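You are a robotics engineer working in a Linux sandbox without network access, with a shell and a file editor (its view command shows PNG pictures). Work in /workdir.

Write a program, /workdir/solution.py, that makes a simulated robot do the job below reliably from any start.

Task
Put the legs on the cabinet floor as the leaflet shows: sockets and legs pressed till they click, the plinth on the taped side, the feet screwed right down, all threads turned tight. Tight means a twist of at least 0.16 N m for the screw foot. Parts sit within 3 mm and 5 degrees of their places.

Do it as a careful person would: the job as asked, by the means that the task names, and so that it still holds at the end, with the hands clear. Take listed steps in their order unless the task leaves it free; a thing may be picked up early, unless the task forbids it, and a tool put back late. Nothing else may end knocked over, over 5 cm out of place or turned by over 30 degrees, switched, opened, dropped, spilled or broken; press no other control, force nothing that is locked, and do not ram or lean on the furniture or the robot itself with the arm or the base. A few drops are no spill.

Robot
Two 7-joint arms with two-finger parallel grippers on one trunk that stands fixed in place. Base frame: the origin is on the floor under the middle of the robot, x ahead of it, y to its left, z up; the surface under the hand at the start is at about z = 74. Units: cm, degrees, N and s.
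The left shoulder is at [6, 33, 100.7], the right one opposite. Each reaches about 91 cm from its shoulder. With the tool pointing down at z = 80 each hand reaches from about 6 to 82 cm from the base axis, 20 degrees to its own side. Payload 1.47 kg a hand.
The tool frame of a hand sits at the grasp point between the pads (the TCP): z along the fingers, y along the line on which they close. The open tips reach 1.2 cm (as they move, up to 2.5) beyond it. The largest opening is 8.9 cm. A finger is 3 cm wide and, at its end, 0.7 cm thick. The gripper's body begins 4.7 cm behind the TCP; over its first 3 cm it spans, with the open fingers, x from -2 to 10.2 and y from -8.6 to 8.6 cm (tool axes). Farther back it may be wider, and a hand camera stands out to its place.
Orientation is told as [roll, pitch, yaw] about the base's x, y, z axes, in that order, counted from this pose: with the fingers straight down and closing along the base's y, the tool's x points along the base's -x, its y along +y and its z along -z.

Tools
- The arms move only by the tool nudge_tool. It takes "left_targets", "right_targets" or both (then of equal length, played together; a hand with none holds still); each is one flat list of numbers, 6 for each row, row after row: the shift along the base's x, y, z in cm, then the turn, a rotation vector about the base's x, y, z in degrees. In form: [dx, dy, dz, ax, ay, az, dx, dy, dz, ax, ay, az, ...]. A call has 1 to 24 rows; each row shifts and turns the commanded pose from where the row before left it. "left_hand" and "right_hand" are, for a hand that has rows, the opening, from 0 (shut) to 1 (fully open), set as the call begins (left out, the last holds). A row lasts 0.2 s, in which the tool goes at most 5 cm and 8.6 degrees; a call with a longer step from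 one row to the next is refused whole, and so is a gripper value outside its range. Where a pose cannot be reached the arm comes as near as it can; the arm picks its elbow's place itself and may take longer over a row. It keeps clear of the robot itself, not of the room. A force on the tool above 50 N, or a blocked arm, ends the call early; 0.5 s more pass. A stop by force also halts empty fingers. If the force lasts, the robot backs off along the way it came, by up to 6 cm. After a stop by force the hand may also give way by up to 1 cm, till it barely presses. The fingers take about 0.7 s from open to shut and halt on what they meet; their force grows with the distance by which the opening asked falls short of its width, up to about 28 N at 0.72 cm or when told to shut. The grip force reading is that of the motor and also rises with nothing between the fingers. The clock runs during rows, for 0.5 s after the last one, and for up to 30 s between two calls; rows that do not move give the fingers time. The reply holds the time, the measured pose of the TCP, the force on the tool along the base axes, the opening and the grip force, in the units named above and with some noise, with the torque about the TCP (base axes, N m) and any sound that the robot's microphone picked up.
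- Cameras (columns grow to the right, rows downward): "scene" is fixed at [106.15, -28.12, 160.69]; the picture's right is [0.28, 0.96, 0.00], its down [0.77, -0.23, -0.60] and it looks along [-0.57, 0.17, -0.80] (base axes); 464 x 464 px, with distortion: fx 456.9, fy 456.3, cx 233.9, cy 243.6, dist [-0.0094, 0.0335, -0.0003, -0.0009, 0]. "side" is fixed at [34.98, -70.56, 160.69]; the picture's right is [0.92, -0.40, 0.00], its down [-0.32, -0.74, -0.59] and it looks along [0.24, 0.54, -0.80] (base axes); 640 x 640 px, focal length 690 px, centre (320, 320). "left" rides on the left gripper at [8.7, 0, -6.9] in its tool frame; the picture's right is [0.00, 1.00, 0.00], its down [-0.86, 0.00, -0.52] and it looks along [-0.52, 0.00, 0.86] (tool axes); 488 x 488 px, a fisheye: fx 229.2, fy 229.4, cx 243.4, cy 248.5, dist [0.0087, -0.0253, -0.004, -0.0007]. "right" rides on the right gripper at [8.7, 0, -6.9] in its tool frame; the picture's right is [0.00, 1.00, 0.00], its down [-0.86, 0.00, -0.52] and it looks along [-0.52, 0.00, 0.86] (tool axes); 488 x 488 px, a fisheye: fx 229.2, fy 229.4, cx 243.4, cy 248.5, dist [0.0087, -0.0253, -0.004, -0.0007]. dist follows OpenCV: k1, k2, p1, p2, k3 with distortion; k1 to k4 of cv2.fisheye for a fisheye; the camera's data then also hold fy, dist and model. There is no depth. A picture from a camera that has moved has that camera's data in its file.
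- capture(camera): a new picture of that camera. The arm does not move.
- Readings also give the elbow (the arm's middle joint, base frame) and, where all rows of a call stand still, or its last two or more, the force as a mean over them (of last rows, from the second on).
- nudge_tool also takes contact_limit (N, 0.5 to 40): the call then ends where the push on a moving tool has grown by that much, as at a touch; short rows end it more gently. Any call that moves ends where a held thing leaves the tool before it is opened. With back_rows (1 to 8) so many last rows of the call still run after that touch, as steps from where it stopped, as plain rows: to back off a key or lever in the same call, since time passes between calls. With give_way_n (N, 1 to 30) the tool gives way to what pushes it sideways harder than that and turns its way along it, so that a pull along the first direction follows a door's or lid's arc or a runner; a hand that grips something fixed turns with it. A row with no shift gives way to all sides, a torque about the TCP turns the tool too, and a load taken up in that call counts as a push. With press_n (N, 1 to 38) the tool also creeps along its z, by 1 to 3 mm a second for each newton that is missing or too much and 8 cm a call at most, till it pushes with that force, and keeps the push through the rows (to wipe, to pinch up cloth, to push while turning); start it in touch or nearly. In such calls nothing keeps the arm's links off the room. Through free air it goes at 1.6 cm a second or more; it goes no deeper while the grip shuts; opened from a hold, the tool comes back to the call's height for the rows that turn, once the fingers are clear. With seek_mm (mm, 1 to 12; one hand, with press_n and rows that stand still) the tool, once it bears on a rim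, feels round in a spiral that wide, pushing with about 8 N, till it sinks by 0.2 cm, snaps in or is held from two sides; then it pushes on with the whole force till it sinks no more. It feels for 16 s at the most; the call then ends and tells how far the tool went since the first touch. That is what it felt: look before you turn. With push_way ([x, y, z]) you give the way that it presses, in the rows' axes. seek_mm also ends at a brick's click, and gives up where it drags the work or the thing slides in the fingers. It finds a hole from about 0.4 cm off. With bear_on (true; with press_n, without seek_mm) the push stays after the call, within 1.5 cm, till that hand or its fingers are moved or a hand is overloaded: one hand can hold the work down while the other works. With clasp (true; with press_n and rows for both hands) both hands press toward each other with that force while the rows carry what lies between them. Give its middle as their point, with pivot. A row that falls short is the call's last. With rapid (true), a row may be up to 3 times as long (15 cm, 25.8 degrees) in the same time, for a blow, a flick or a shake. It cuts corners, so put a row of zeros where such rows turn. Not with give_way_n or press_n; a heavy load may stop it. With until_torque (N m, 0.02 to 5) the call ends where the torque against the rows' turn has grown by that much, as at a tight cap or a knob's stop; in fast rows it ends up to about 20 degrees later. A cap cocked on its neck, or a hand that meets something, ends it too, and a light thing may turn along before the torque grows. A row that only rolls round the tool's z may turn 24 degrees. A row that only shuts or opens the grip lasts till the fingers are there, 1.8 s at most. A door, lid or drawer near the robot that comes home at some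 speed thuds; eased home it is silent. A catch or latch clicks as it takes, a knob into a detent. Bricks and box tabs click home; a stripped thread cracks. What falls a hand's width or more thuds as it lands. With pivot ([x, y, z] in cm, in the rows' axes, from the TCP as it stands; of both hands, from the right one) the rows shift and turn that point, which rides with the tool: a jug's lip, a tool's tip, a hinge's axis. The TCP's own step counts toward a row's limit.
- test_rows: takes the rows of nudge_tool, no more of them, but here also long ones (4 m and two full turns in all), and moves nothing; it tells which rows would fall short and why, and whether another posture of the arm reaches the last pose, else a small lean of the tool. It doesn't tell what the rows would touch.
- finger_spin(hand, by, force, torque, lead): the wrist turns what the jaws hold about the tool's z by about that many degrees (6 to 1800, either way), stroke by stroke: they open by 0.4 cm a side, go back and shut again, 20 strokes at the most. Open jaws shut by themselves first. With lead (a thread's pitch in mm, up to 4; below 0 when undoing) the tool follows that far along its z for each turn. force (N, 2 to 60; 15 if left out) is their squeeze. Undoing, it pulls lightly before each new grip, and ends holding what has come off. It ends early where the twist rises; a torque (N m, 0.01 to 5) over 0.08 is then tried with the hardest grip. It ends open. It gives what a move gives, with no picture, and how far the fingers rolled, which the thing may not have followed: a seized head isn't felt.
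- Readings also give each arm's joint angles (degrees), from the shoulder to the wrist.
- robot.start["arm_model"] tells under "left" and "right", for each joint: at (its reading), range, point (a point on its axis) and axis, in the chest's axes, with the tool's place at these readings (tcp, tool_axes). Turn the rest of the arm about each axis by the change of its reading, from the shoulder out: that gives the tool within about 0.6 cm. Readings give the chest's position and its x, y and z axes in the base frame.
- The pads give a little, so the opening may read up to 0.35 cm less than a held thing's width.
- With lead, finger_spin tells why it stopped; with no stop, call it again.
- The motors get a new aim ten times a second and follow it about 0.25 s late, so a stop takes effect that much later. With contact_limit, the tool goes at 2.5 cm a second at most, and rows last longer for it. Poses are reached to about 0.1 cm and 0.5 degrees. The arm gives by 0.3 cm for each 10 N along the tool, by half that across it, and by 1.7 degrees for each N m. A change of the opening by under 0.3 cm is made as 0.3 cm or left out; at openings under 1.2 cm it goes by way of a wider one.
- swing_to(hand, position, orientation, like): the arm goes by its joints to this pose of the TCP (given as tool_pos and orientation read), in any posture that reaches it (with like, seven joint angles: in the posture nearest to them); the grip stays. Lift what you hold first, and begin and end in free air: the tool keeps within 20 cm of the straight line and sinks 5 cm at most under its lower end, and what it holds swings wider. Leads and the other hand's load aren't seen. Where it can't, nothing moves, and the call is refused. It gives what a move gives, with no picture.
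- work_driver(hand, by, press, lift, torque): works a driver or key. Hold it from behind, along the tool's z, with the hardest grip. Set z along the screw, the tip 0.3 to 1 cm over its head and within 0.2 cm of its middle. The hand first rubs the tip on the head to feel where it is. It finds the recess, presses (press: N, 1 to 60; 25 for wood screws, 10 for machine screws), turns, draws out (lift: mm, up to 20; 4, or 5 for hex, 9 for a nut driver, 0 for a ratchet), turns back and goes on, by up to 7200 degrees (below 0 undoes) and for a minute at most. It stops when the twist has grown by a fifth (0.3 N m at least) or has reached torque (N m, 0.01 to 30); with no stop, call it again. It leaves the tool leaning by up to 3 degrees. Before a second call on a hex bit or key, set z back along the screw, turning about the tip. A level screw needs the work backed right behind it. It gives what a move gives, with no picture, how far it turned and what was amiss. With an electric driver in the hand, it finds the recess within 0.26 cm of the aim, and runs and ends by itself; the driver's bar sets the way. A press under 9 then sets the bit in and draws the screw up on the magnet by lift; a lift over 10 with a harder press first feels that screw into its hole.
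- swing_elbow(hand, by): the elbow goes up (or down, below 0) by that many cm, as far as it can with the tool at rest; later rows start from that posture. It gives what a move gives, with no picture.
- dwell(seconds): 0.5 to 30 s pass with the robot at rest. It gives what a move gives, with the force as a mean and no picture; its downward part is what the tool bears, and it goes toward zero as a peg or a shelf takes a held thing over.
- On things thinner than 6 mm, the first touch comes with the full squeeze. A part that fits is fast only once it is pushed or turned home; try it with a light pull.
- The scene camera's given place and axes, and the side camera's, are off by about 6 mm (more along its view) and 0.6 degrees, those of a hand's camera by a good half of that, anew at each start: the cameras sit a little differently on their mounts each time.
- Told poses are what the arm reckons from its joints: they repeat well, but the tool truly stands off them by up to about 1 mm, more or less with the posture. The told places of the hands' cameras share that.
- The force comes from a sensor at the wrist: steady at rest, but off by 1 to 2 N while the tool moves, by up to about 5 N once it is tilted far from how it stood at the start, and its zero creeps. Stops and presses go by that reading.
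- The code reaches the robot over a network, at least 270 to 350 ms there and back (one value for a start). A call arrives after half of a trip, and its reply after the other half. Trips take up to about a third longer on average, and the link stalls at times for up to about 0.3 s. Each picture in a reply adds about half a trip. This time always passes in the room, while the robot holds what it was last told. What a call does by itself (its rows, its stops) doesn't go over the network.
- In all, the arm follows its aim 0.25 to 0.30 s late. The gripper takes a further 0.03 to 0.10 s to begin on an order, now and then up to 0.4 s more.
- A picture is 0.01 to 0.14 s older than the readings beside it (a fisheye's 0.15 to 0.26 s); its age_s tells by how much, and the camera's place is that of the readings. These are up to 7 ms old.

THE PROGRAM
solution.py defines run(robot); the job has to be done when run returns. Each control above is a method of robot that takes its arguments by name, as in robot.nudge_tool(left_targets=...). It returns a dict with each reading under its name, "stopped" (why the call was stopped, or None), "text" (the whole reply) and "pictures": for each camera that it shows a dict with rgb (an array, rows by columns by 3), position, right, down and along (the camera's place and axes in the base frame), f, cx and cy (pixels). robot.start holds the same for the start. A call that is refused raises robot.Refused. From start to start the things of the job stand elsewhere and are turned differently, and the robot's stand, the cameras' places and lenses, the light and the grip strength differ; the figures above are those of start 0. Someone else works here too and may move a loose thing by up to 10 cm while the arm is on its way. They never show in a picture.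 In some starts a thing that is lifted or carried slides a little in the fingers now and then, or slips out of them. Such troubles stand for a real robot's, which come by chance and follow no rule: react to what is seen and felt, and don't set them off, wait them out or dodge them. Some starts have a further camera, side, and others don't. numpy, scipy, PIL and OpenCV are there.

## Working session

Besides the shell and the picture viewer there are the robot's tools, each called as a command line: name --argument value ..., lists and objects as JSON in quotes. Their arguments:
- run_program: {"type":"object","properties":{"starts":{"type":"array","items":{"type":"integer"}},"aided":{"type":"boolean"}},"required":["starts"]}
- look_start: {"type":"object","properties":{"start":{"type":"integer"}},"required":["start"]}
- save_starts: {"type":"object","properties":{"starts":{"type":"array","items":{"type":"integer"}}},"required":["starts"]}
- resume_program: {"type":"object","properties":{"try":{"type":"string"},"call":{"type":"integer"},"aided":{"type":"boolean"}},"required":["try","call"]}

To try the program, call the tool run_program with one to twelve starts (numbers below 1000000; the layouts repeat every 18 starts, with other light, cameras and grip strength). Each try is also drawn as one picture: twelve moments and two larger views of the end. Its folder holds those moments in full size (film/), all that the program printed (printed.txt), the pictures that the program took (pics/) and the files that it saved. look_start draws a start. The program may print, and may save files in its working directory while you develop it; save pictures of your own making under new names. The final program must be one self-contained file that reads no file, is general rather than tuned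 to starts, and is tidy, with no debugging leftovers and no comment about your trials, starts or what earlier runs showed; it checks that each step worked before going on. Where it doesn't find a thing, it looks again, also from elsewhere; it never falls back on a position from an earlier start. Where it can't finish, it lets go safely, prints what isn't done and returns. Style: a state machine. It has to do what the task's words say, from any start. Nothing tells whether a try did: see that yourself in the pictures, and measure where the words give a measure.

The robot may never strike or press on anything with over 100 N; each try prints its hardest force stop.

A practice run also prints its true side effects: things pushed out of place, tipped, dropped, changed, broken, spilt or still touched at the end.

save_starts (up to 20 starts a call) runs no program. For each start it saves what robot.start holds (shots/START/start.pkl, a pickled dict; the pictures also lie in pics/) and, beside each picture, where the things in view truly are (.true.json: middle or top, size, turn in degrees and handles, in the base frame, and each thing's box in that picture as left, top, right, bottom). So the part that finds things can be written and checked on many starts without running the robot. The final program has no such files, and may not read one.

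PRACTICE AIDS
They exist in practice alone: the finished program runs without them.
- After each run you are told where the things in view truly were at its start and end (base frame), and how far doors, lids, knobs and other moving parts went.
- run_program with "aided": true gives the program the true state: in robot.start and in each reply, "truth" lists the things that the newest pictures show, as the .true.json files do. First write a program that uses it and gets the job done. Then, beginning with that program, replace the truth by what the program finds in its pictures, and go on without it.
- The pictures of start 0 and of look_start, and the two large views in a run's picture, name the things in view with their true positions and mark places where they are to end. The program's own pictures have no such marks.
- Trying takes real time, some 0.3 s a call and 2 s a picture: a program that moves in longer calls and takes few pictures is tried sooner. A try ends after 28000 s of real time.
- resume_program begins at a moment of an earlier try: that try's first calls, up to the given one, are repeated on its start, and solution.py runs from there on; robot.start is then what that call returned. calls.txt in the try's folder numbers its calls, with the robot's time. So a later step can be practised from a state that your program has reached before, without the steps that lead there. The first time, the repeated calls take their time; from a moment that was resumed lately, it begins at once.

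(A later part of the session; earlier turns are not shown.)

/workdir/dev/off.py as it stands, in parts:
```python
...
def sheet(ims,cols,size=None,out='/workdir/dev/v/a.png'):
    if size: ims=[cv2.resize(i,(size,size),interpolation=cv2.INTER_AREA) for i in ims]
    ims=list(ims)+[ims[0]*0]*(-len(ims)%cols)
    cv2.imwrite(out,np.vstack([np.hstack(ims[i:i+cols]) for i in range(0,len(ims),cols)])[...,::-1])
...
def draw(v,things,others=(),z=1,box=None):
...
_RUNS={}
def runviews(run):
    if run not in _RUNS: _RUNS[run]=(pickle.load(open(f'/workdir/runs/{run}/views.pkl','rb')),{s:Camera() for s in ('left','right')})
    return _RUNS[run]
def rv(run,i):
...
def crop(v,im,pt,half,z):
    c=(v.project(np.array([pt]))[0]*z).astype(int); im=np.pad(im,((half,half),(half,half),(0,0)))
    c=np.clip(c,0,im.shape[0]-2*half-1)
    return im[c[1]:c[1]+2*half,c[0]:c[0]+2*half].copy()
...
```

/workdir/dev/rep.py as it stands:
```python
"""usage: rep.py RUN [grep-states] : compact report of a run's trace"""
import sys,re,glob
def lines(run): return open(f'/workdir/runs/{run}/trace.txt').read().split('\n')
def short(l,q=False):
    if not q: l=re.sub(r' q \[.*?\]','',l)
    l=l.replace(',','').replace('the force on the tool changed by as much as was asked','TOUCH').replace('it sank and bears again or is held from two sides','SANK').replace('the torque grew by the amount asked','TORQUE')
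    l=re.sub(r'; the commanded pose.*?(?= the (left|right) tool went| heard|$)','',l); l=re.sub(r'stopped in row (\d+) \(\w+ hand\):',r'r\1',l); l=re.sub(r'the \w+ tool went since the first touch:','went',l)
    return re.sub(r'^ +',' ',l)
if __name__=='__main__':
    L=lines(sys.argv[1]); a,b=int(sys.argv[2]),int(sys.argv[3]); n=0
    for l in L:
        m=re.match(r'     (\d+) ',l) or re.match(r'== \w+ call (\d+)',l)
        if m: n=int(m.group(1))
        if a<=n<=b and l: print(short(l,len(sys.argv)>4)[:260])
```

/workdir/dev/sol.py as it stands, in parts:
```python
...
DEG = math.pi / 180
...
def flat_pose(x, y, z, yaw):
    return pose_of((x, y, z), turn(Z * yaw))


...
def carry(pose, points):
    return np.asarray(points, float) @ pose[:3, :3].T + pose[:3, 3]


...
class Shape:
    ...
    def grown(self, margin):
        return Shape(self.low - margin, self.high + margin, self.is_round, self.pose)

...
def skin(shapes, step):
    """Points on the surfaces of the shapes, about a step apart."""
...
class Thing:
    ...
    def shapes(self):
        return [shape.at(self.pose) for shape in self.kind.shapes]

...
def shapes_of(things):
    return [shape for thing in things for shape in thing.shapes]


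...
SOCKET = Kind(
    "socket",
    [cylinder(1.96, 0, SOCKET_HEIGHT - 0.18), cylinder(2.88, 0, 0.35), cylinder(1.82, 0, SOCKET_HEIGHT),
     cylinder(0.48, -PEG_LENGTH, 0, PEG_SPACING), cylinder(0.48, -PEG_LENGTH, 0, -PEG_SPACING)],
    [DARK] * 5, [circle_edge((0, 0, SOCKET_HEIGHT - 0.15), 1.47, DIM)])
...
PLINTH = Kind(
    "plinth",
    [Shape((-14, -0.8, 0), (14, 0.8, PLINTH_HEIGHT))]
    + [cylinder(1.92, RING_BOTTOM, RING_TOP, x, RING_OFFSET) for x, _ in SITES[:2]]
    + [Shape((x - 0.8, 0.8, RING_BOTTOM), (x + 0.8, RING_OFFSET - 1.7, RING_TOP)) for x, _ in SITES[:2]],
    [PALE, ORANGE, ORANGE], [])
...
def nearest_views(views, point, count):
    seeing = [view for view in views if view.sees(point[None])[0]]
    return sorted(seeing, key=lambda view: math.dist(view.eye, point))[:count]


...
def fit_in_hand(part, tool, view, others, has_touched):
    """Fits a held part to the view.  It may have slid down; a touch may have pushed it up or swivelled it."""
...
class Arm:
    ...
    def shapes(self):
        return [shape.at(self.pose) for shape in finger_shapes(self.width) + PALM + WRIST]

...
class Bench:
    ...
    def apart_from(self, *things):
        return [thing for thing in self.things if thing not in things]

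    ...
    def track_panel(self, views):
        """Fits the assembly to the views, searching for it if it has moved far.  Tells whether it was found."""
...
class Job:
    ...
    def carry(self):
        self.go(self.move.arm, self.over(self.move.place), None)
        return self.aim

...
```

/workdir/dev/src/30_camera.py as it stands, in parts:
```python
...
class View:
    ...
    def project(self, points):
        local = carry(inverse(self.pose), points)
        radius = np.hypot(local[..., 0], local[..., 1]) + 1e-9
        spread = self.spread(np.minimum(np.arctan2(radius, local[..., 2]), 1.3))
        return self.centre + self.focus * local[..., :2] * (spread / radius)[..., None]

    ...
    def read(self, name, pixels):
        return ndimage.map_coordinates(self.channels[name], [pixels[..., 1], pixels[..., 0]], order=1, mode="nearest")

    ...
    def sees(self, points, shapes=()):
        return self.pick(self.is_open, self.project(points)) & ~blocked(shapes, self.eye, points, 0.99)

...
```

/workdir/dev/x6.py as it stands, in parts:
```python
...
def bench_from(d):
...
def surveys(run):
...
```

```bash
cd /workdir/dev; sed -n '263,352p' ../runs/013_start14/trace.txt | python -c "
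import sys
from rep import short
for l in sys.stdin: print(short(l.rstrip())[:190])" | grep -v "fit socket 0.[0-3]\|dwell\|^ view" | head -64; rm -f ../runs/013_start14/printed.txt; ls ../runs/013_start14/pics | head -30 | tr '\n' ' '
```

```text
 move socket left cost 0.0 site 0 (62.79 29.31 76.40 y90.1 t0.0) [62.79 29.31 79.46 y-180 l0] [61.27 6.45 78.85 y180 l0] 0.2s
== pick call 263 clock 448.3
 266 453.0 l nudge 14 left_ha=0.66 [62.78 30.08 86.52] [-1.1 -0.7 -179.2] F [-0.3 0.0 0.1] T [0.02 -0.04 -0.01] w 5.8
 fit socket 0.99 (62.80 29.32 76.40 y90.1 t0.0) moved [0.01 0.01 0.  ] [0. 0. 0.] err [-0.    0.02  0.05] true yaw -90.0 tilt 0
 269 456.1 l nudge 1  [62.78 29.28 84.47] [-0.1 0.2 -179.9] F [-0.1 -0.1 0.6] T [0.01 -0.01 0.0] w 5.8
 270 459.6 l nudge 13 contact=5 [62.8 29.26 79.45] [-0.1 0.2 -179.9] F [-0.2 0.2 0.5] T [-0.03 -0.03 0.0] w 5.8
 272 461.8 l nudge 3 left_ha=0.0 [62.8 29.25 79.5] [-0.1 0.2 -180.0] F [-0.3 0.1 0.4] T [-0.01 -0.05 0.0] w 3.92
 273 463.7 l nudge 5  [62.81 29.32 80.86] [-0.1 0.2 -180.0] F [-0.3 0.2 0.0] T [-0.03 -0.05 -0.01] w 3.92
 274 465.4 l nudge 3  [62.74 29.3 84.52] [-0.1 0.2 -179.9] F [-0.2 0.3 0.2] T [-0.03 -0.01 0.0] w 3.92
== carry call 274 clock 465.4
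 277 469.1 l nudge 11  [61.29 6.47 83.86] [0.1 0.3 179.2] F [0.1 0.0 0.8] T [0.0 0.01 -0.01] w 3.92
== aim call 277 clock 469.1
 fit socket 0.73 (61.25 6.47 80.79 y89.3 t0.3) moved [-0.02 -0.01 -0.01] [-0. -0. -0.] err [-0.06 -0.03  0.04] true yaw -91.0 tilt 0
 fit socket 0.48 (61.19 6.46 80.36 y89.3 t0.3) moved [-0.08 -0.02  0.02] [-0. -0. -0.] err [-0.12 -0.04 -0.39] true yaw -91.0 tilt 0
 fit panel 0.88 (68.15 -3.46 75.79 y-91.0 t0.0) moved [-0.55 -0.35  0.  ] [ 0.   0.  -0.5] err [ 0.05  0.04 -0.01] true yaw -91.0 tilt 0
== insert call 279 clock 470.5
 280 473.7 l nudge 4  [60.8 6.11 81.0] [0.1 0.2 177.9] F [-0.1 0.0 0.6] T [-0.04 -0.05 -0.01] w 3.76
 281 475.2 l nudge 13 contact=6 [60.87 6.11 80.98] [0.1 0.4 178.0] F [0.9 0.5 0.4] T [-0.06 -0.12 0.01] w 3.76 r3 TOUCH
 282 492.6 l nudge 3 press_n=12 seek_mm=4 [60.83 5.49 80.73] [0.0 0.6 175.6] F [-1.7 2.2 8.9] T [0.09 -0.17 -0.11] w 3.64  went [-0.06 -0.63 -0.23]
== retry call 282 clock 492.6
 283 494.5 l nudge 5  [60.69 5.62 81.53] [0.3 0.3 175.6] F [-0.1 0.1 0.1] T [0.0 -0.03 0.01] w 3.64
 284 495.7 l nudge 2  [60.73 5.62 83.27] [0.4 0.3 175.6] F [-0.2 0.2 0.4] T [-0.02 -0.04 0.0] w 3.64
 SETBACK the socket missed its place
== aim call 284 clock 495.7
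 fit socket 0.47 (60.74 5.57 79.70 y86.6 t0.4) moved [ 0.03 -0.04 -0.01] [ 0.  0. -0.] err [ 0.04 -0.03  0.45] true yaw -74.0 tilt 21
 fit socket 0.45 (60.65 5.51 79.28 y86.6 t0.5) moved [-0.07 -0.1  -0.03] [-0. -0.  0.] err [-0.06 -0.09  0.03] true yaw -74.0 tilt 21
 fit socket 0.54 (60.52 5.55 78.98 y86.6 t0.4) moved [-0.19 -0.06  0.07] [ 0.  0. -0.] err [-0.18 -0.05 -0.27] true yaw -74.0 tilt 21
 fit socket 0.48 (60.79 5.55 79.81 y86.6 t2.9) moved [ 0.08 -0.06 -0.35] [ 0.2  3.2 -0. ] err [ 0.13 -0.05  0.56] true yaw -74.0 tilt 21
 fit panel 0.86 (68.02 -3.76 75.79 y-89.5 t0.0) moved [-0.13 -0.3   0.  ] [0.  0.  1.5] err [ 0.02  0.04 -0.01] true yaw -89.0 tilt 0
== insert call 286 clock 497.1
 287 499.6 l nudge 4  [60.69 5.69 82.11] [0.1 -0.1 179.7] F [-0.2 0.3 0.1] T [-0.04 -0.04 -0.01] w 3.64
 288 502.2 l nudge 13 contact=6 [60.7 5.62 80.81] [0.1 -0.1 179.7] F [-0.1 -0.1 0.8] T [-0.07 -0.03 0.0] w 3.64 r9 TOUCH
 289 519.6 l nudge 3 press_n=12 seek_mm=4 [60.38 5.46 80.67] [0.8 0.2 -177.4] F [-2.6 -6.0 8.4] T [-0.26 -0.15 -0.05] w 3.64  went [-0.28 -0.18 -0.14]
== retry call 289 clock 519.6
 290 521.5 l nudge 5  [60.5 6.22 81.38] [0.2 -0.4 -177.0] F [-0.2 0.2 0.2] T [-0.03 -0.02 -0.01] w 3.64
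 291 522.9 l nudge 3  [60.48 6.28 84.39] [0.2 -0.3 -177.0] F [-0.1 0.2 0.1] T [-0.02 -0.03 -0.01] w 3.64
 SETBACK the socket missed its place
== aim call 291 clock 522.9
 fit socket 0.48 (60.12 6.11 80.18 y94.0 t0.4) moved [-0.11 -0.04  0.06] [-0.  0. -0.] err [-0.17 -0.09 -0.37] true yaw -67.0 tilt 22
 fit socket 0.52 (60.07 6.13 80.24 y94.0 t2.2) moved [-0.16 -0.01  0.11] [-0.1  1.8 -0. ] err [-0.2  -0.06 -0.31] true yaw -67.0 tilt 22
 fit socket 0.41 (60.28 6.18 80.87 y94.0 t2.8) moved [0.05 0.03 0.04] [-0.1  2.4 -0. ] err [ 0.02 -0.01  0.32] true yaw -67.0 tilt 22
 fit panel 0.90 (67.80 -3.65 75.79 y-89.3 t0.0) moved [-0.23  0.11  0.  ] [0.  0.  0.2] err [-0.   -0.05 -0.01] true yaw -89.0 tilt 0
== insert call 293 clock 524.2
 294 526.8 l nudge 4  [60.47 5.92 81.99] [-0.2 0.2 -175.5] F [0.0 0.1 0.1] T [-0.01 0.0 -0.01] w 3.64
 295 529.2 l nudge 13 contact=6 [60.52 5.9 80.93] [-0.2 0.2 -175.6] F [-0.6 0.3 0.9] T [-0.03 0.0 -0.02] w 3.64 r8 TOUCH
 296 546.6 l nudge 3 press_n=12 seek_mm=4 [60.72 5.47 80.6] [0.5 0.3 -173.9] F [0.4 4.4 6.7] T [0.03 -0.09 0.0] w 3.64  went [0.18 -0.45 -0.33]
== retry call 296 clock 546.6
 297 548.5 l nudge 5  [60.47 5.15 81.56] [0.7 -0.1 -174.3] F [-0.3 0.2 0.1] T [-0.03 -0.04 -0.01] w 3.64
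 298 549.9 l nudge 3  [60.48 5.16 84.54] [0.7 -0.1 -174.2] F [-0.3 0.3 0.0] T [-0.04 -0.04 -0.01] w 3.64
 SETBACK the socket missed its place
== aim call 298 clock 549.9
 fit socket 0.53 (60.10 4.90 80.41 y96.7 t0.7) moved [-0.07 -0.03  0.04] [-0.  0. -0.] err [-0.2  -0.18 -0.34] true yaw -64.0 tilt 23
 fit socket 0.69 (59.91 4.95 80.41 y96.7 t5.8) moved [-0.25  0.02  0.03] [-0.6  5.7 -0.1] err [-0.3  -0.13 -0.35] true yaw -64.0 tilt 23
 fit socket 0.48 (60.24 4.90 80.61 y96.7 t1.0) moved [ 0.07 -0.03 -0.46] [ 0.1 -0.7  0. ] err [-0.07 -0.19 -0.14] true yaw -64.0 tilt 23
 fit panel 0.91 (68.12 -3.91 75.79 y-89.5 t0.0) moved [ 0.33 -0.27  0.  ] [ 0.   0.  -0.2] err [ 0.02 -0.01 -0.01] true yaw -90.0 tilt 0
== insert call 300 clock 551.2
 301 554.0 l nudge 5  [60.72 5.6 82.09] [0.0 5.8 174.7] F [-0.2 0.2 0.4] T [-0.03 -0.01 -0.01] w 3.64
 302 556.5 l nudge 13 contact=6 [60.71 5.59 80.79] [0.0 5.8 174.6] F [-0.3 0.2 0.4] T [-0.03 -0.03 0.0] w 3.64 r9 TOUCH
 303 574.0 l nudge 3 press_n=12 seek_mm=4 [60.46 5.73 80.33] [0.8 4.9 174.4] F [-4.6 -3.3 10.8] T [-0.32 0.14 -0.1] w 3.64  went [-0.26 0.14 -0.44]
== push_home call 303 clock 574.0
 304 575.4 l nudge 3  [60.44 5.73 80.33] [0.8 5.0 174.5] F [-6.8 -0.2 19.2] T [-0.28 0.17 -0.08] w 3.64
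 305 576.8 l nudge 3  [60.43 5.72 80.31] [0.7 5.5 174.4] F [-6.9 1.4 26.5] T [-0.15 0.11 -0.14] w 3.64
 306 578.3 l nudge 3  [60.42 5.66 80.01] [0.2 5.5 174.3] F [-2.2 -0.2 27.4] T [0.0 0.18 -0.3] w 3.6
 307 579.7 l nudge 3  [60.42 5.66 80.01] [0.2 5.5 174.3] F [-6.2 2.9 37.2] T [0.25 0.41 -0.28] w 3.6
000_left.json 000_left.png 000_right.json 000_right.png 000_scene.json 000_scene.png 000_side.json 000_side.png 010_left.json 010_left.png 017_left.json 017_left.png 023_left.json 023_left.png 029_left.json 029_left.png 035_left.json 035_left.png 041_left.json 041_left.png 047_left.json 047_left.png 053_left.json 053_left.png 064_right.json 064_right.png 070_right.json 070_right.png 076_right.json 076_right.png 
```

```bash
cd /workdir/dev; cat src/30_camera.py | sed -n '1,140p'
```

```text
# --------------------------------------------------------------------------
# Pictures, and fitting a thing's edges to them
# --------------------------------------------------------------------------

WOOD = np.array([1.22, 1.0, 0.77])
CHANNELS = {"light": (0.33, 0.34, 0.33), "warm": (1, 0, -1), "glow": (1.32, 0, -0.79),
            "pale": (-1.2, 0, 1.9), "orange": (1.6, -1.95, 0)}


def ramp(values, low, high):
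    return np.clip((values - low) / (high - low), 0, 1)


def flat_grid(xs, ys, z):
    xs, ys = np.meshgrid(xs, ys, indexing="ij")
    return np.stack([xs, ys, np.full_like(xs, z)], axis=-1)


class Camera:
    """What has been learnt about a hand's camera: its true place on its mount and its colour cast."""

    def __init__(self):
        self.mount = np.eye(4)
        self.gains = None


class View:
    """A hand camera's picture, with its colours scaled so that the table reads as WOOD."""

    def __init__(self, picture, camera, screens):
        self.picture, self.camera = picture, camera
        self.told = pose_of(picture["position"], np.array([picture[name] for name in ("right", "down", "along")]).T)
        self.focus = np.array([picture["f"], picture.get("fy", picture["f"])])
        self.centre = np.array([picture["cx"], picture["cy"]])
        self.rgb = cv2.GaussianBlur(picture["rgb"].astype(np.float32), (0, 0), 0.7)
        self.is_open = self.shows_none_of([shape.grown(0.15) for shape in screens])
        self.balance()
        self.channels = {name: self.rgb @ np.float32(mix) for name, mix in CHANNELS.items()}
        self.warmth = self.channels["warmth"] = self.channels["warm"] / (self.channels["light"] + 0.1)

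    @property
    def pose(self):
        return self.told @ self.camera.mount

    @property
    def eye(self):
        return self.pose[:3, 3]

    def spread(self, angle):
        """How far from the picture's centre a ray at this angle lands, in focal lengths."""
        bends = self.picture.get("dist", (0, 0))
        if self.picture.get("model") == "fisheye":
            return angle * np.polyval(np.r_[bends[::-1], 1], angle ** 2)
        slope = np.tan(angle)
        return slope * (1 + bends[0] * slope ** 2 + bends[1] * slope ** 4)

    def project(self, points):
        local = carry(inverse(self.pose), points)
        radius = np.hypot(local[..., 0], local[..., 1]) + 1e-9
        spread = self.spread(np.minimum(np.arctan2(radius, local[..., 2]), 1.3))
        return self.centre + self.focus * local[..., :2] * (spread / radius)[..., None]

    def shows_none_of(self, shapes):
        """A mask of the pixels within the lens's circle whose rays miss all these shapes."""
        height, width = self.rgb.shape[:2]
        slopes = (flat_grid(np.arange(1.0, width, 3), np.arange(1.0, height, 3), 0)[..., :2] - self.centre) / self.focus
        spread = np.linalg.norm(slopes, axis=-1, keepdims=True)
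        angles = np.linspace(0, 1.3, 131)
        angle = np.interp(spread, self.spread(angles), angles)
        rays = carry(self.pose, np.concatenate([unit(slopes) * np.sin(angle), np.cos(angle)], axis=-1))
        mask = (spread[..., 0] * self.focus[0] < 0.48 * width) & ~blocked(shapes, self.eye, rays, np.inf)
        mask = np.kron(mask.T, np.ones((3, 3), bool))
        mask = np.pad(mask, (0, 3))[:height, :width]
        mask[[0, -1]] = mask[:, [0, -1]] = False
        return mask

    def balance(self):
        camera = self.camera
        pixels = self.project(flat_grid(np.arange(42.0, 90), np.arange(-60.0, 45), TABLE_TOP))
        colours = self.pick(self.rgb, pixels[self.pick(self.is_open, pixels)]) + 1
        if camera.gains is None:
            warmth = np.log(colours[:, 0] / colours[:, 2])
            camera.gains = WOOD / np.median(colours[warmth > np.percentile(warmth, 45)], axis=0)
        colours = colours * camera.gains
        is_wood = np.abs(np.log(colours[:, 0] / colours[:, 2] * WOOD[2] / WOOD[0])) < 0.12
        if is_wood.sum() > 100:
            camera.gains = camera.gains / np.median(colours[is_wood, 1])
        self.rgb *= np.float32(camera.gains)

    @staticmethod
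    def pick(image, pixels):
        columns, rows = np.moveaxis(pixels.round().astype(int), -1, 0)
        return image[rows.clip(0, image.shape[0] - 1), columns.clip(0, image.shape[1] - 1)]

    def read(self, name, pixels):
        return ndimage.map_coordinates(self.channels[name], [pixels[..., 1], pixels[..., 0]], order=1, mode="nearest")

    def steps(self, look, lines):
        """The steps of colour along lines that cross an edge outward.

        Grey plastic is a little bluer than the white panel, and may be lighter or darker than it.
        """
        values = self.read(look[0], lines) * look[1]
        steps = values[:, 4:] - values[:, :-4]
        if look is GREY:
            light = np.log(self.read("light", lines) + 0.2)
            on_wood = values[:, len(values[0]) // 2:].max(axis=1, keepdims=True) > 0.22
            return np.where(on_wood, steps, 1.5 * steps + 0.3 * np.abs(light[:, 4:] - light[:, :-4]))
        return steps

    def sees(self, points, shapes=()):
        return self.pick(self.is_open, self.project(points)) & ~blocked(shapes, self.eye, points, 0.99)

    def greyness(self, panel):
        """How much each pixel looks like the grey and black plastic of the small parts."""
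        light = self.channels["light"]
        on_panel = self.is_open & ~self.shows_none_of([panel.shapes[0].grown(0.3)])
        white = np.median(light[on_panel]) if on_panel.sum() > 200 else 1.5
        is_dim = np.where(on_panel, ramp(light / white + 1.5 * np.minimum(self.warmth, 0), 0.75, 0.6),
                          ramp(light, 2.0, 1.6))
        return ramp(self.warmth, 0.26, 0.14) * ramp(self.warmth, -0.5, -0.35) * is_dim

    @cached_property
    def whiteness(self):
        """From 1 on white or taped faces to -1 on wood; 0 where it is too dark to tell."""
        return (2 * ramp(self.warmth, 0.28, 0.14) - 1) * ramp(self.channels["light"], 0.3, 0.6)


def mean_over(views, images, points, masks=None, doubt=0.2):
    """The mean of the views' images at the points, drawn toward zero where few views show them."""
    total, count = np.zeros(points.shape[:-1]), np.full(points.shape[:-1], doubt)
    for view, image, mask in zip(views, images, masks or [view.is_open for view in views]):
        pixels = view.project(points)
        weight = view.pick(mask, pixels) * (25 / np.maximum(np.linalg.norm(points - view.eye, axis=-1), 25)) ** 2
        total += weight * view.pick(image, pixels)
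        count += weight
    return total / count


def creases(shape, eye):
```

```bash
cd /workdir/dev; sed -n '140,290p' src/30_camera.py; cat > x9.py <<'E'
from x6 import *
ims=[]
for a,c,z,ty in (('011_start14:3',(77.59,29.60),77.5,-108),('011_start14:5',(77.57,5.91),76.9,154)):
    run,k=a.split(':'); r=surveys(run)[int(k)]; V=[rv(run,i) for i in r]; B=bench_from(V[0].d)
    S=Thing(SOCKET,flat_pose(*c,z,ty*DEG)); W=Thing(SOCKET,flat_pose(*c,z,(ty+90)*DEG))
    near=nearest_views(V,S.middle,10); row=[]
    for v in near:
        im=(255*np.clip(v.rgb/2.0,0,1)**0.7).astype(np.uint8); im=cv2.resize(im,None,fx=5,fy=5,interpolation=cv2.INTER_CUBIC); txt=[]
        for T,col in ((S,(0,255,0)),(W,(255,0,0))):
            pegs=carry(T.pose,skin([s.grown(-0.15) for s in SOCKET.shapes[3:]],0.3)); p=pegs[v.sees(pegs,[T.shapes[1].grown(0.1)])]
            for q in v.project(p): cv2.circle(im,tuple(((q+0.5)*5).astype(int)),1,col,-1)
            txt.append('%d %.2f'%(len(p),v.read('glow',v.project(p)).mean() if len(p) else 0))
        print(a,np.round(v.eye-S.middle),txt); ims.append(crop(v,im,S.middle,130,5))
    ims+=[ims[0]*0]*(-len(ims)%5)
sheet(ims,5)
E
python x9.py
```

```text
def creases(shape, eye):
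    """Points and directions of the lines on a shape that may form its outline."""
    half = shape.half
    if shape.is_round:
        count = int(np.clip(10 * half[0], 8, 24))
        rim = ring(count)
        points, along = [rim * half[0] + Z * half[2] * side for side in (1, -1)], [np.cross(Z, rim)] * 2
        start = carry(shape.into, eye) - shape.middle
        away, steps = math.hypot(start[0], start[1]), round(half[2] * 3)
        for side in (1, -1) if away > half[0] and steps else ():
            angle = math.atan2(start[1], start[0]) + side * math.acos(half[0] / away)
            heights = ((np.arange(steps) + 0.5) / steps * 2 - 1) * half[2]
            points.append(turn(Z * angle) @ X * half[0] + heights[:, None] * Z)
            along.append(np.tile(Z, (steps, 1)))
    else:
        points, along = [], []
        for axis, way in enumerate((X, Y, Z)):
            steps = max(1, round(half[axis] * 1.3))
            line = ((np.arange(steps) + 0.5) / steps * 2 - 1)[:, None] * way * half
            for corner in ((0, 1, 1), (0, 1, -1), (0, -1, 1), (0, -1, -1)):
                points.append(line + np.roll(corner, axis) * half)
                along.append(np.tile(way, (steps, 1)))
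    return carry(shape.pose, np.concatenate(points) + shape.middle), np.concatenate(along) @ shape.pose[:3, :3].T


def edges_in_view(thing, view, others):
    """The parts of a thing's outline and of the edges on it that the view should show."""
    kind, eye = thing.kind, carry(inverse(thing.pose), view.eye)
    others = near_sight(others, view.eye, thing.middle, kind.shapes[0].radius + 2)
    edges = [edge.facing(eye) for edge in kind.edges]
    for shape, look in zip(kind.shapes, kind.looks):
        points, along = creases(shape, eye)
        outward = unit(np.cross(along, points - eye))
        outward *= np.sign(((points - shape.centre) * outward).sum(axis=1))[:, None]
        edges.append(Edge(points, along, outward, look).only(
            ~blocked(kind.shapes, eye, points + 0.04 * outward, np.inf)))
    shown = [edge.only(view.sees(carry(thing.pose, edge.points + 0.2 * edge.outward), others)) for edge in edges]
    return [edge for edge in shown if len(edge.points)]


class Match:
    """Where one view shows steps of colour near a thing's edges."""

    def __init__(self, thing, view, edges, reach):
        self.thing, self.view = thing, view
        self.points, along, outward = (
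            np.concatenate([getattr(edge, name) for edge in edges]) for name in ("points", "along", "outward"))
        pixels = self.pixels()
        self.normals = unit(view.project(carry(thing.pose, self.points + 0.05 * along)) - pixels)[:, ::-1] * (1, -1)
        beside = view.project(carry(thing.pose, self.points + 0.05 * outward)) - pixels
        self.normals *= np.sign((beside * self.normals).sum(axis=1))[:, None]
        self.scale = view.focus[0] / np.linalg.norm(carry(thing.pose, self.points) - view.eye, axis=1)
        spans = np.clip(reach * self.scale, 2.0, 30)[:, None]
        offsets = np.arange(-math.ceil(spans.max()) - 1.5, math.ceil(spans.max()) + 1.6, 0.5)
        lines = pixels[:, None] + offsets[:, None] * self.normals[:, None]
        cuts = np.cumsum([len(edge.points) for edge in edges])[:-1]
        steps = np.concatenate([view.steps(edge.look, part) for edge, part in zip(edges, np.split(lines, cuts))])
        before, step, after, offsets = steps[:, :-2], steps[:, 1:-1], steps[:, 2:], offsets[3:-3]
        usable = (step >= before) & (step > after) & (np.abs(offsets) <= spans) & view.pick(view.is_open, lines[:, 3:-3])
        best = (np.arange(len(pixels)), np.argmax(usable * step * (1 - 0.6 * (offsets / spans) ** 2), axis=1))
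        shift = (before - after)[best] / np.minimum((before + after - 2 * step)[best], -1e-6)
        self.found = pixels + (offsets[best[1]] + np.clip(shift, -1, 1) / 4)[:, None] * self.normals
        self.weights = usable[best] * ramp(step[best], 0.03, 0.12)

    def pixels(self):
        return self.view.project(carry(self.thing.pose, self.points))

    def misses(self):
        return ((self.pixels() - self.found) * self.normals).sum(axis=1)


def matches_of(things, views, others, reach):
    matches = []
    for thing, view in itertools.product(things, views):
        edges = edges_in_view(thing, view, list(others) + shapes_of(t for t in things if t is not thing))
        if edges:
            matches.append(Match(thing, view, edges, reach))
    return matches


def agreement(things, views, others=()):
    """The share of the things' edges that the views show where they should be."""
    matches = matches_of(things, views, others, 0.2)
    hits = sum((match.weights * ramp(np.abs(match.misses()) - 0.05 * match.scale, 1.6, 0.6)).sum() for match in matches)
    return hits / max(sum(len(match.points) for match in matches), 16)


def adjust(apply, slack, things, views, others, reach):
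    """Finds the values for apply, of about the size of slack, that lay the things' edges on the views' edges."""
    values, free = np.zeros(len(slack)), np.flatnonzero(slack)
    for stage in (reach, reach * 0.6, reach * 0.35, min(reach * 0.2, 0.2), 0.12):
        matches = matches_of(things, views, others, stage)
        if not matches:
            break

        def misses(trial):
            apply(trial)
            return np.concatenate([match.misses() for match in matches])

        weights = np.concatenate([match.weights for match in matches])
        widths = np.maximum(np.concatenate([match.scale for match in matches]) * stage * 0.4, 0.7)
        now = misses(values)
        slopes = np.stack([(misses(values + slack * (np.arange(len(slack)) == index) * 0.01) - now) / 0.01
                           for index in free], axis=1)
        known, change = values[free] / slack[free], np.zeros(len(free))
        for _ in range(5):
            trust = weights / (1 + ((now + slopes @ change) / widths) ** 2) / (2 * widths) ** 2
            change = -np.linalg.solve(slopes.T @ (slopes * trust[:, None]) + np.eye(len(free)),
                                      slopes.T @ (trust * now) + known)
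        values[free] += change * slack[free]
        apply(values)


def moved(pose, values, about, axes=np.eye(3)):
    return shifted(turned(pose, axes @ values[3:6], about), axes @ values[:3])


def fit(things, views, others, slack, reach=1.0, axes=np.eye(3)):
    """Moves the things as one onto their edges in the views, along and about the axes.  Gives the agreement."""
    starts, middle = [thing.pose for thing in things], things[0].middle

    def apply(values):
        motion = moved(np.eye(4), values, middle, axes)
        for thing, start in zip(things, starts):
            thing.pose = motion @ start

    adjust(apply, np.array(slack, float), things, views, others, reach)
    return agreement(things, views, others)


def calibrate(cameras, panel, views, others):
    """Finds how the cameras truly sit on their mounts, from views of the panel from all round."""
    start, middle = panel.pose, panel.middle

    def apply(values):
        panel.pose = moved(start, values, middle)
        for camera, own in zip(cameras, values[6:].reshape(-1, 6)):
            camera.mount = pose_of(own[:3], turn(own[3:]))

    slack = np.array([2, 2, 0.02, 0, 0, 0.1] + ([0.4] * 3 + [0.5 * DEG] * 3) * len(cameras))
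    adjust(apply, slack, [panel], views, others, 1.2)
011_start14:3 [-1.  5. 26.] ['0 0.00', '0 0.00']
011_start14:3 [ -2. -11.  26.] ['0 0.00', '0 0.00']
011_start14:3 [-19.   3.  26.] ['0 0.00', '0 0.00']
011_start14:3 [-22. -10.  26.] ['0 0.00', '0 0.00']
011_start14:3 [-10. -32.  23.] ['2 0.33', '0 0.00']
011_start14:3 [-19. -37.  20.] ['14 0.31', '0 0.00']
011_start14:3 [-12. -43.  19.] ['20 0.34', '0 0.00']
011_start14:5 [-15.  -4.  19.] ['0 0.00', '0 0.00']
011_start14:5 [-14.   3.  20.] ['0 0.00', '0 0.00']
011_start14:5 [-7. -9. 22.] ['0 0.00', '0 0.00']
011_start14:5 [-10.  -9.  23.] ['0 0.00', '0 0.00']
011_start14:5 [-2. 13. 26.] ['0 0.00', '0 0.00']
011_start14:5 [-19. -14.  20.] ['0 0.00', '0 0.00']
011_start14:5 [-21.  13.  26.] ['0 0.00', '0 0.00']
011_start14:5 [-1. 28. 26.] ['0 0.00', '0 0.00']
011_start14:5 [-19.  27.  26.] ['0 0.00', '0 0.00']
011_start14:5 [-20. -45.  25.] ['0 0.00', '11 0.41']
```

View /workdir/dev/v/a.png

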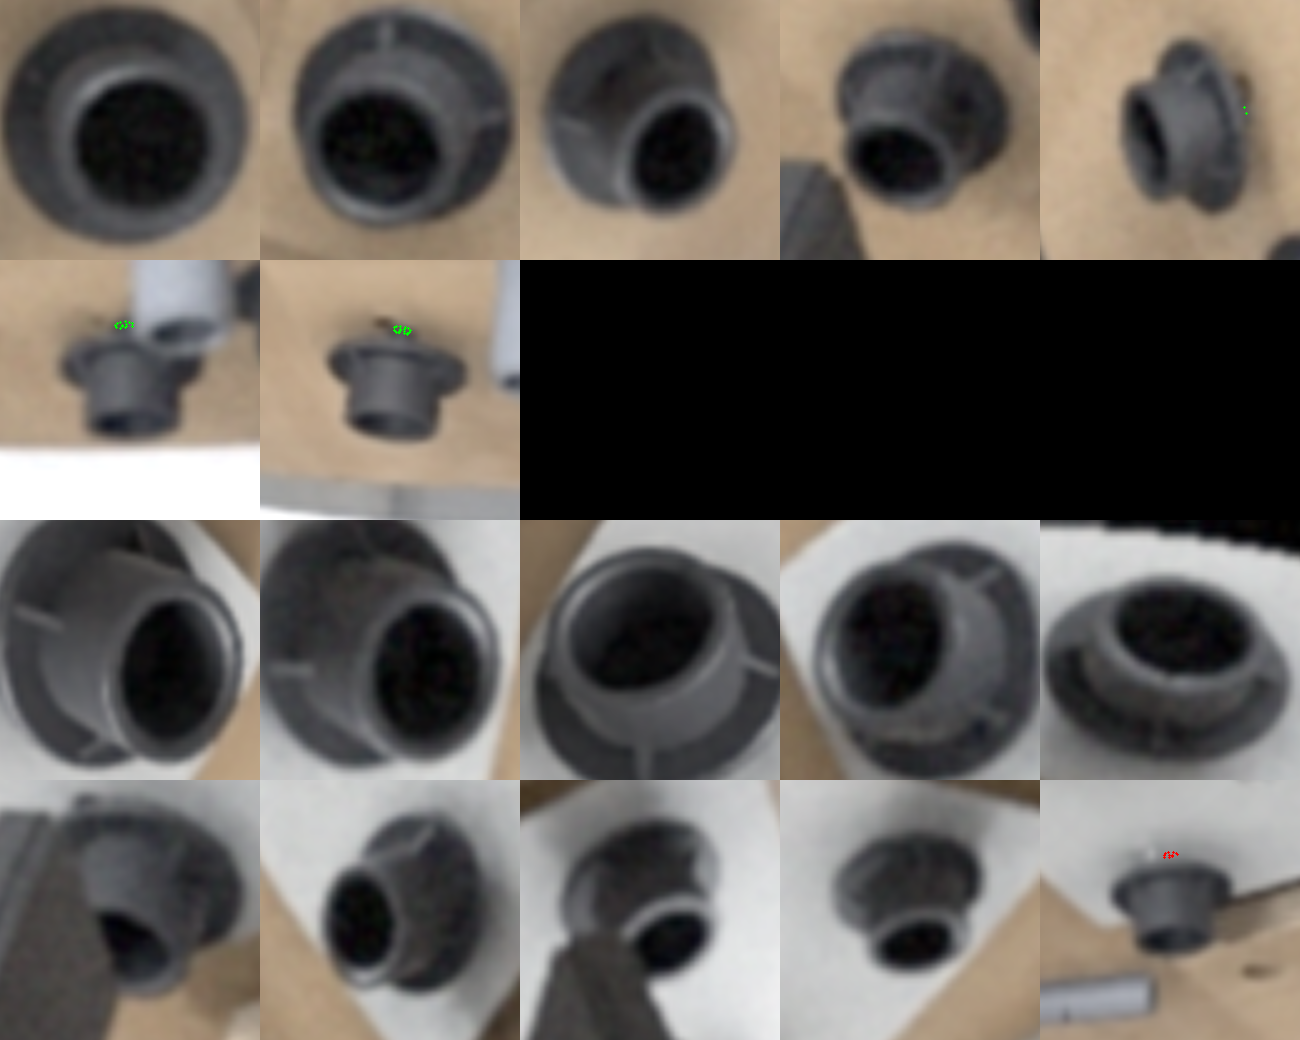

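```bash
cd /workdir/dev; cat > x10.py <<'E'
from x6 import *
ims=[]
for s in (3,1,0,17):
    run='013_start%d'%s; L,_=runviews(run); i=[i for i,d in enumerate(L) if d['tag']=='aim' and d['things'][d['part']][0]=='plinth'] if L[-1]['part'] is not None or True else []
    v=rv(run,i[0]); P=v.part; B=bench_from(v.d); B.loose=[t for t in B.loose if t.kind is not PLINTH]+[P]
    fit_in_hand(P,v.d['tool'],v,shapes_of(B.apart_from(P)),False); B.track_panel([v])
    ims.append(draw(v,B.assembly+[P],z=1.5))
    off._RUNS.clear()
sheet(ims,2)
E
python - <<'E'
import re
s=open('/workdir/dev/log.py').read()
print('start.part' in s)
E
sed -i "s/if d\['tag'\]=='aim' and d\['things'\]\[d\['part'\]\]\[0\]=='plinth'\]/if d['tag']=='aim' and d['part'] is not None and d['things'][d['part']][0]=='plinth']/" x10.py; python x10.py
```

```text
True
```

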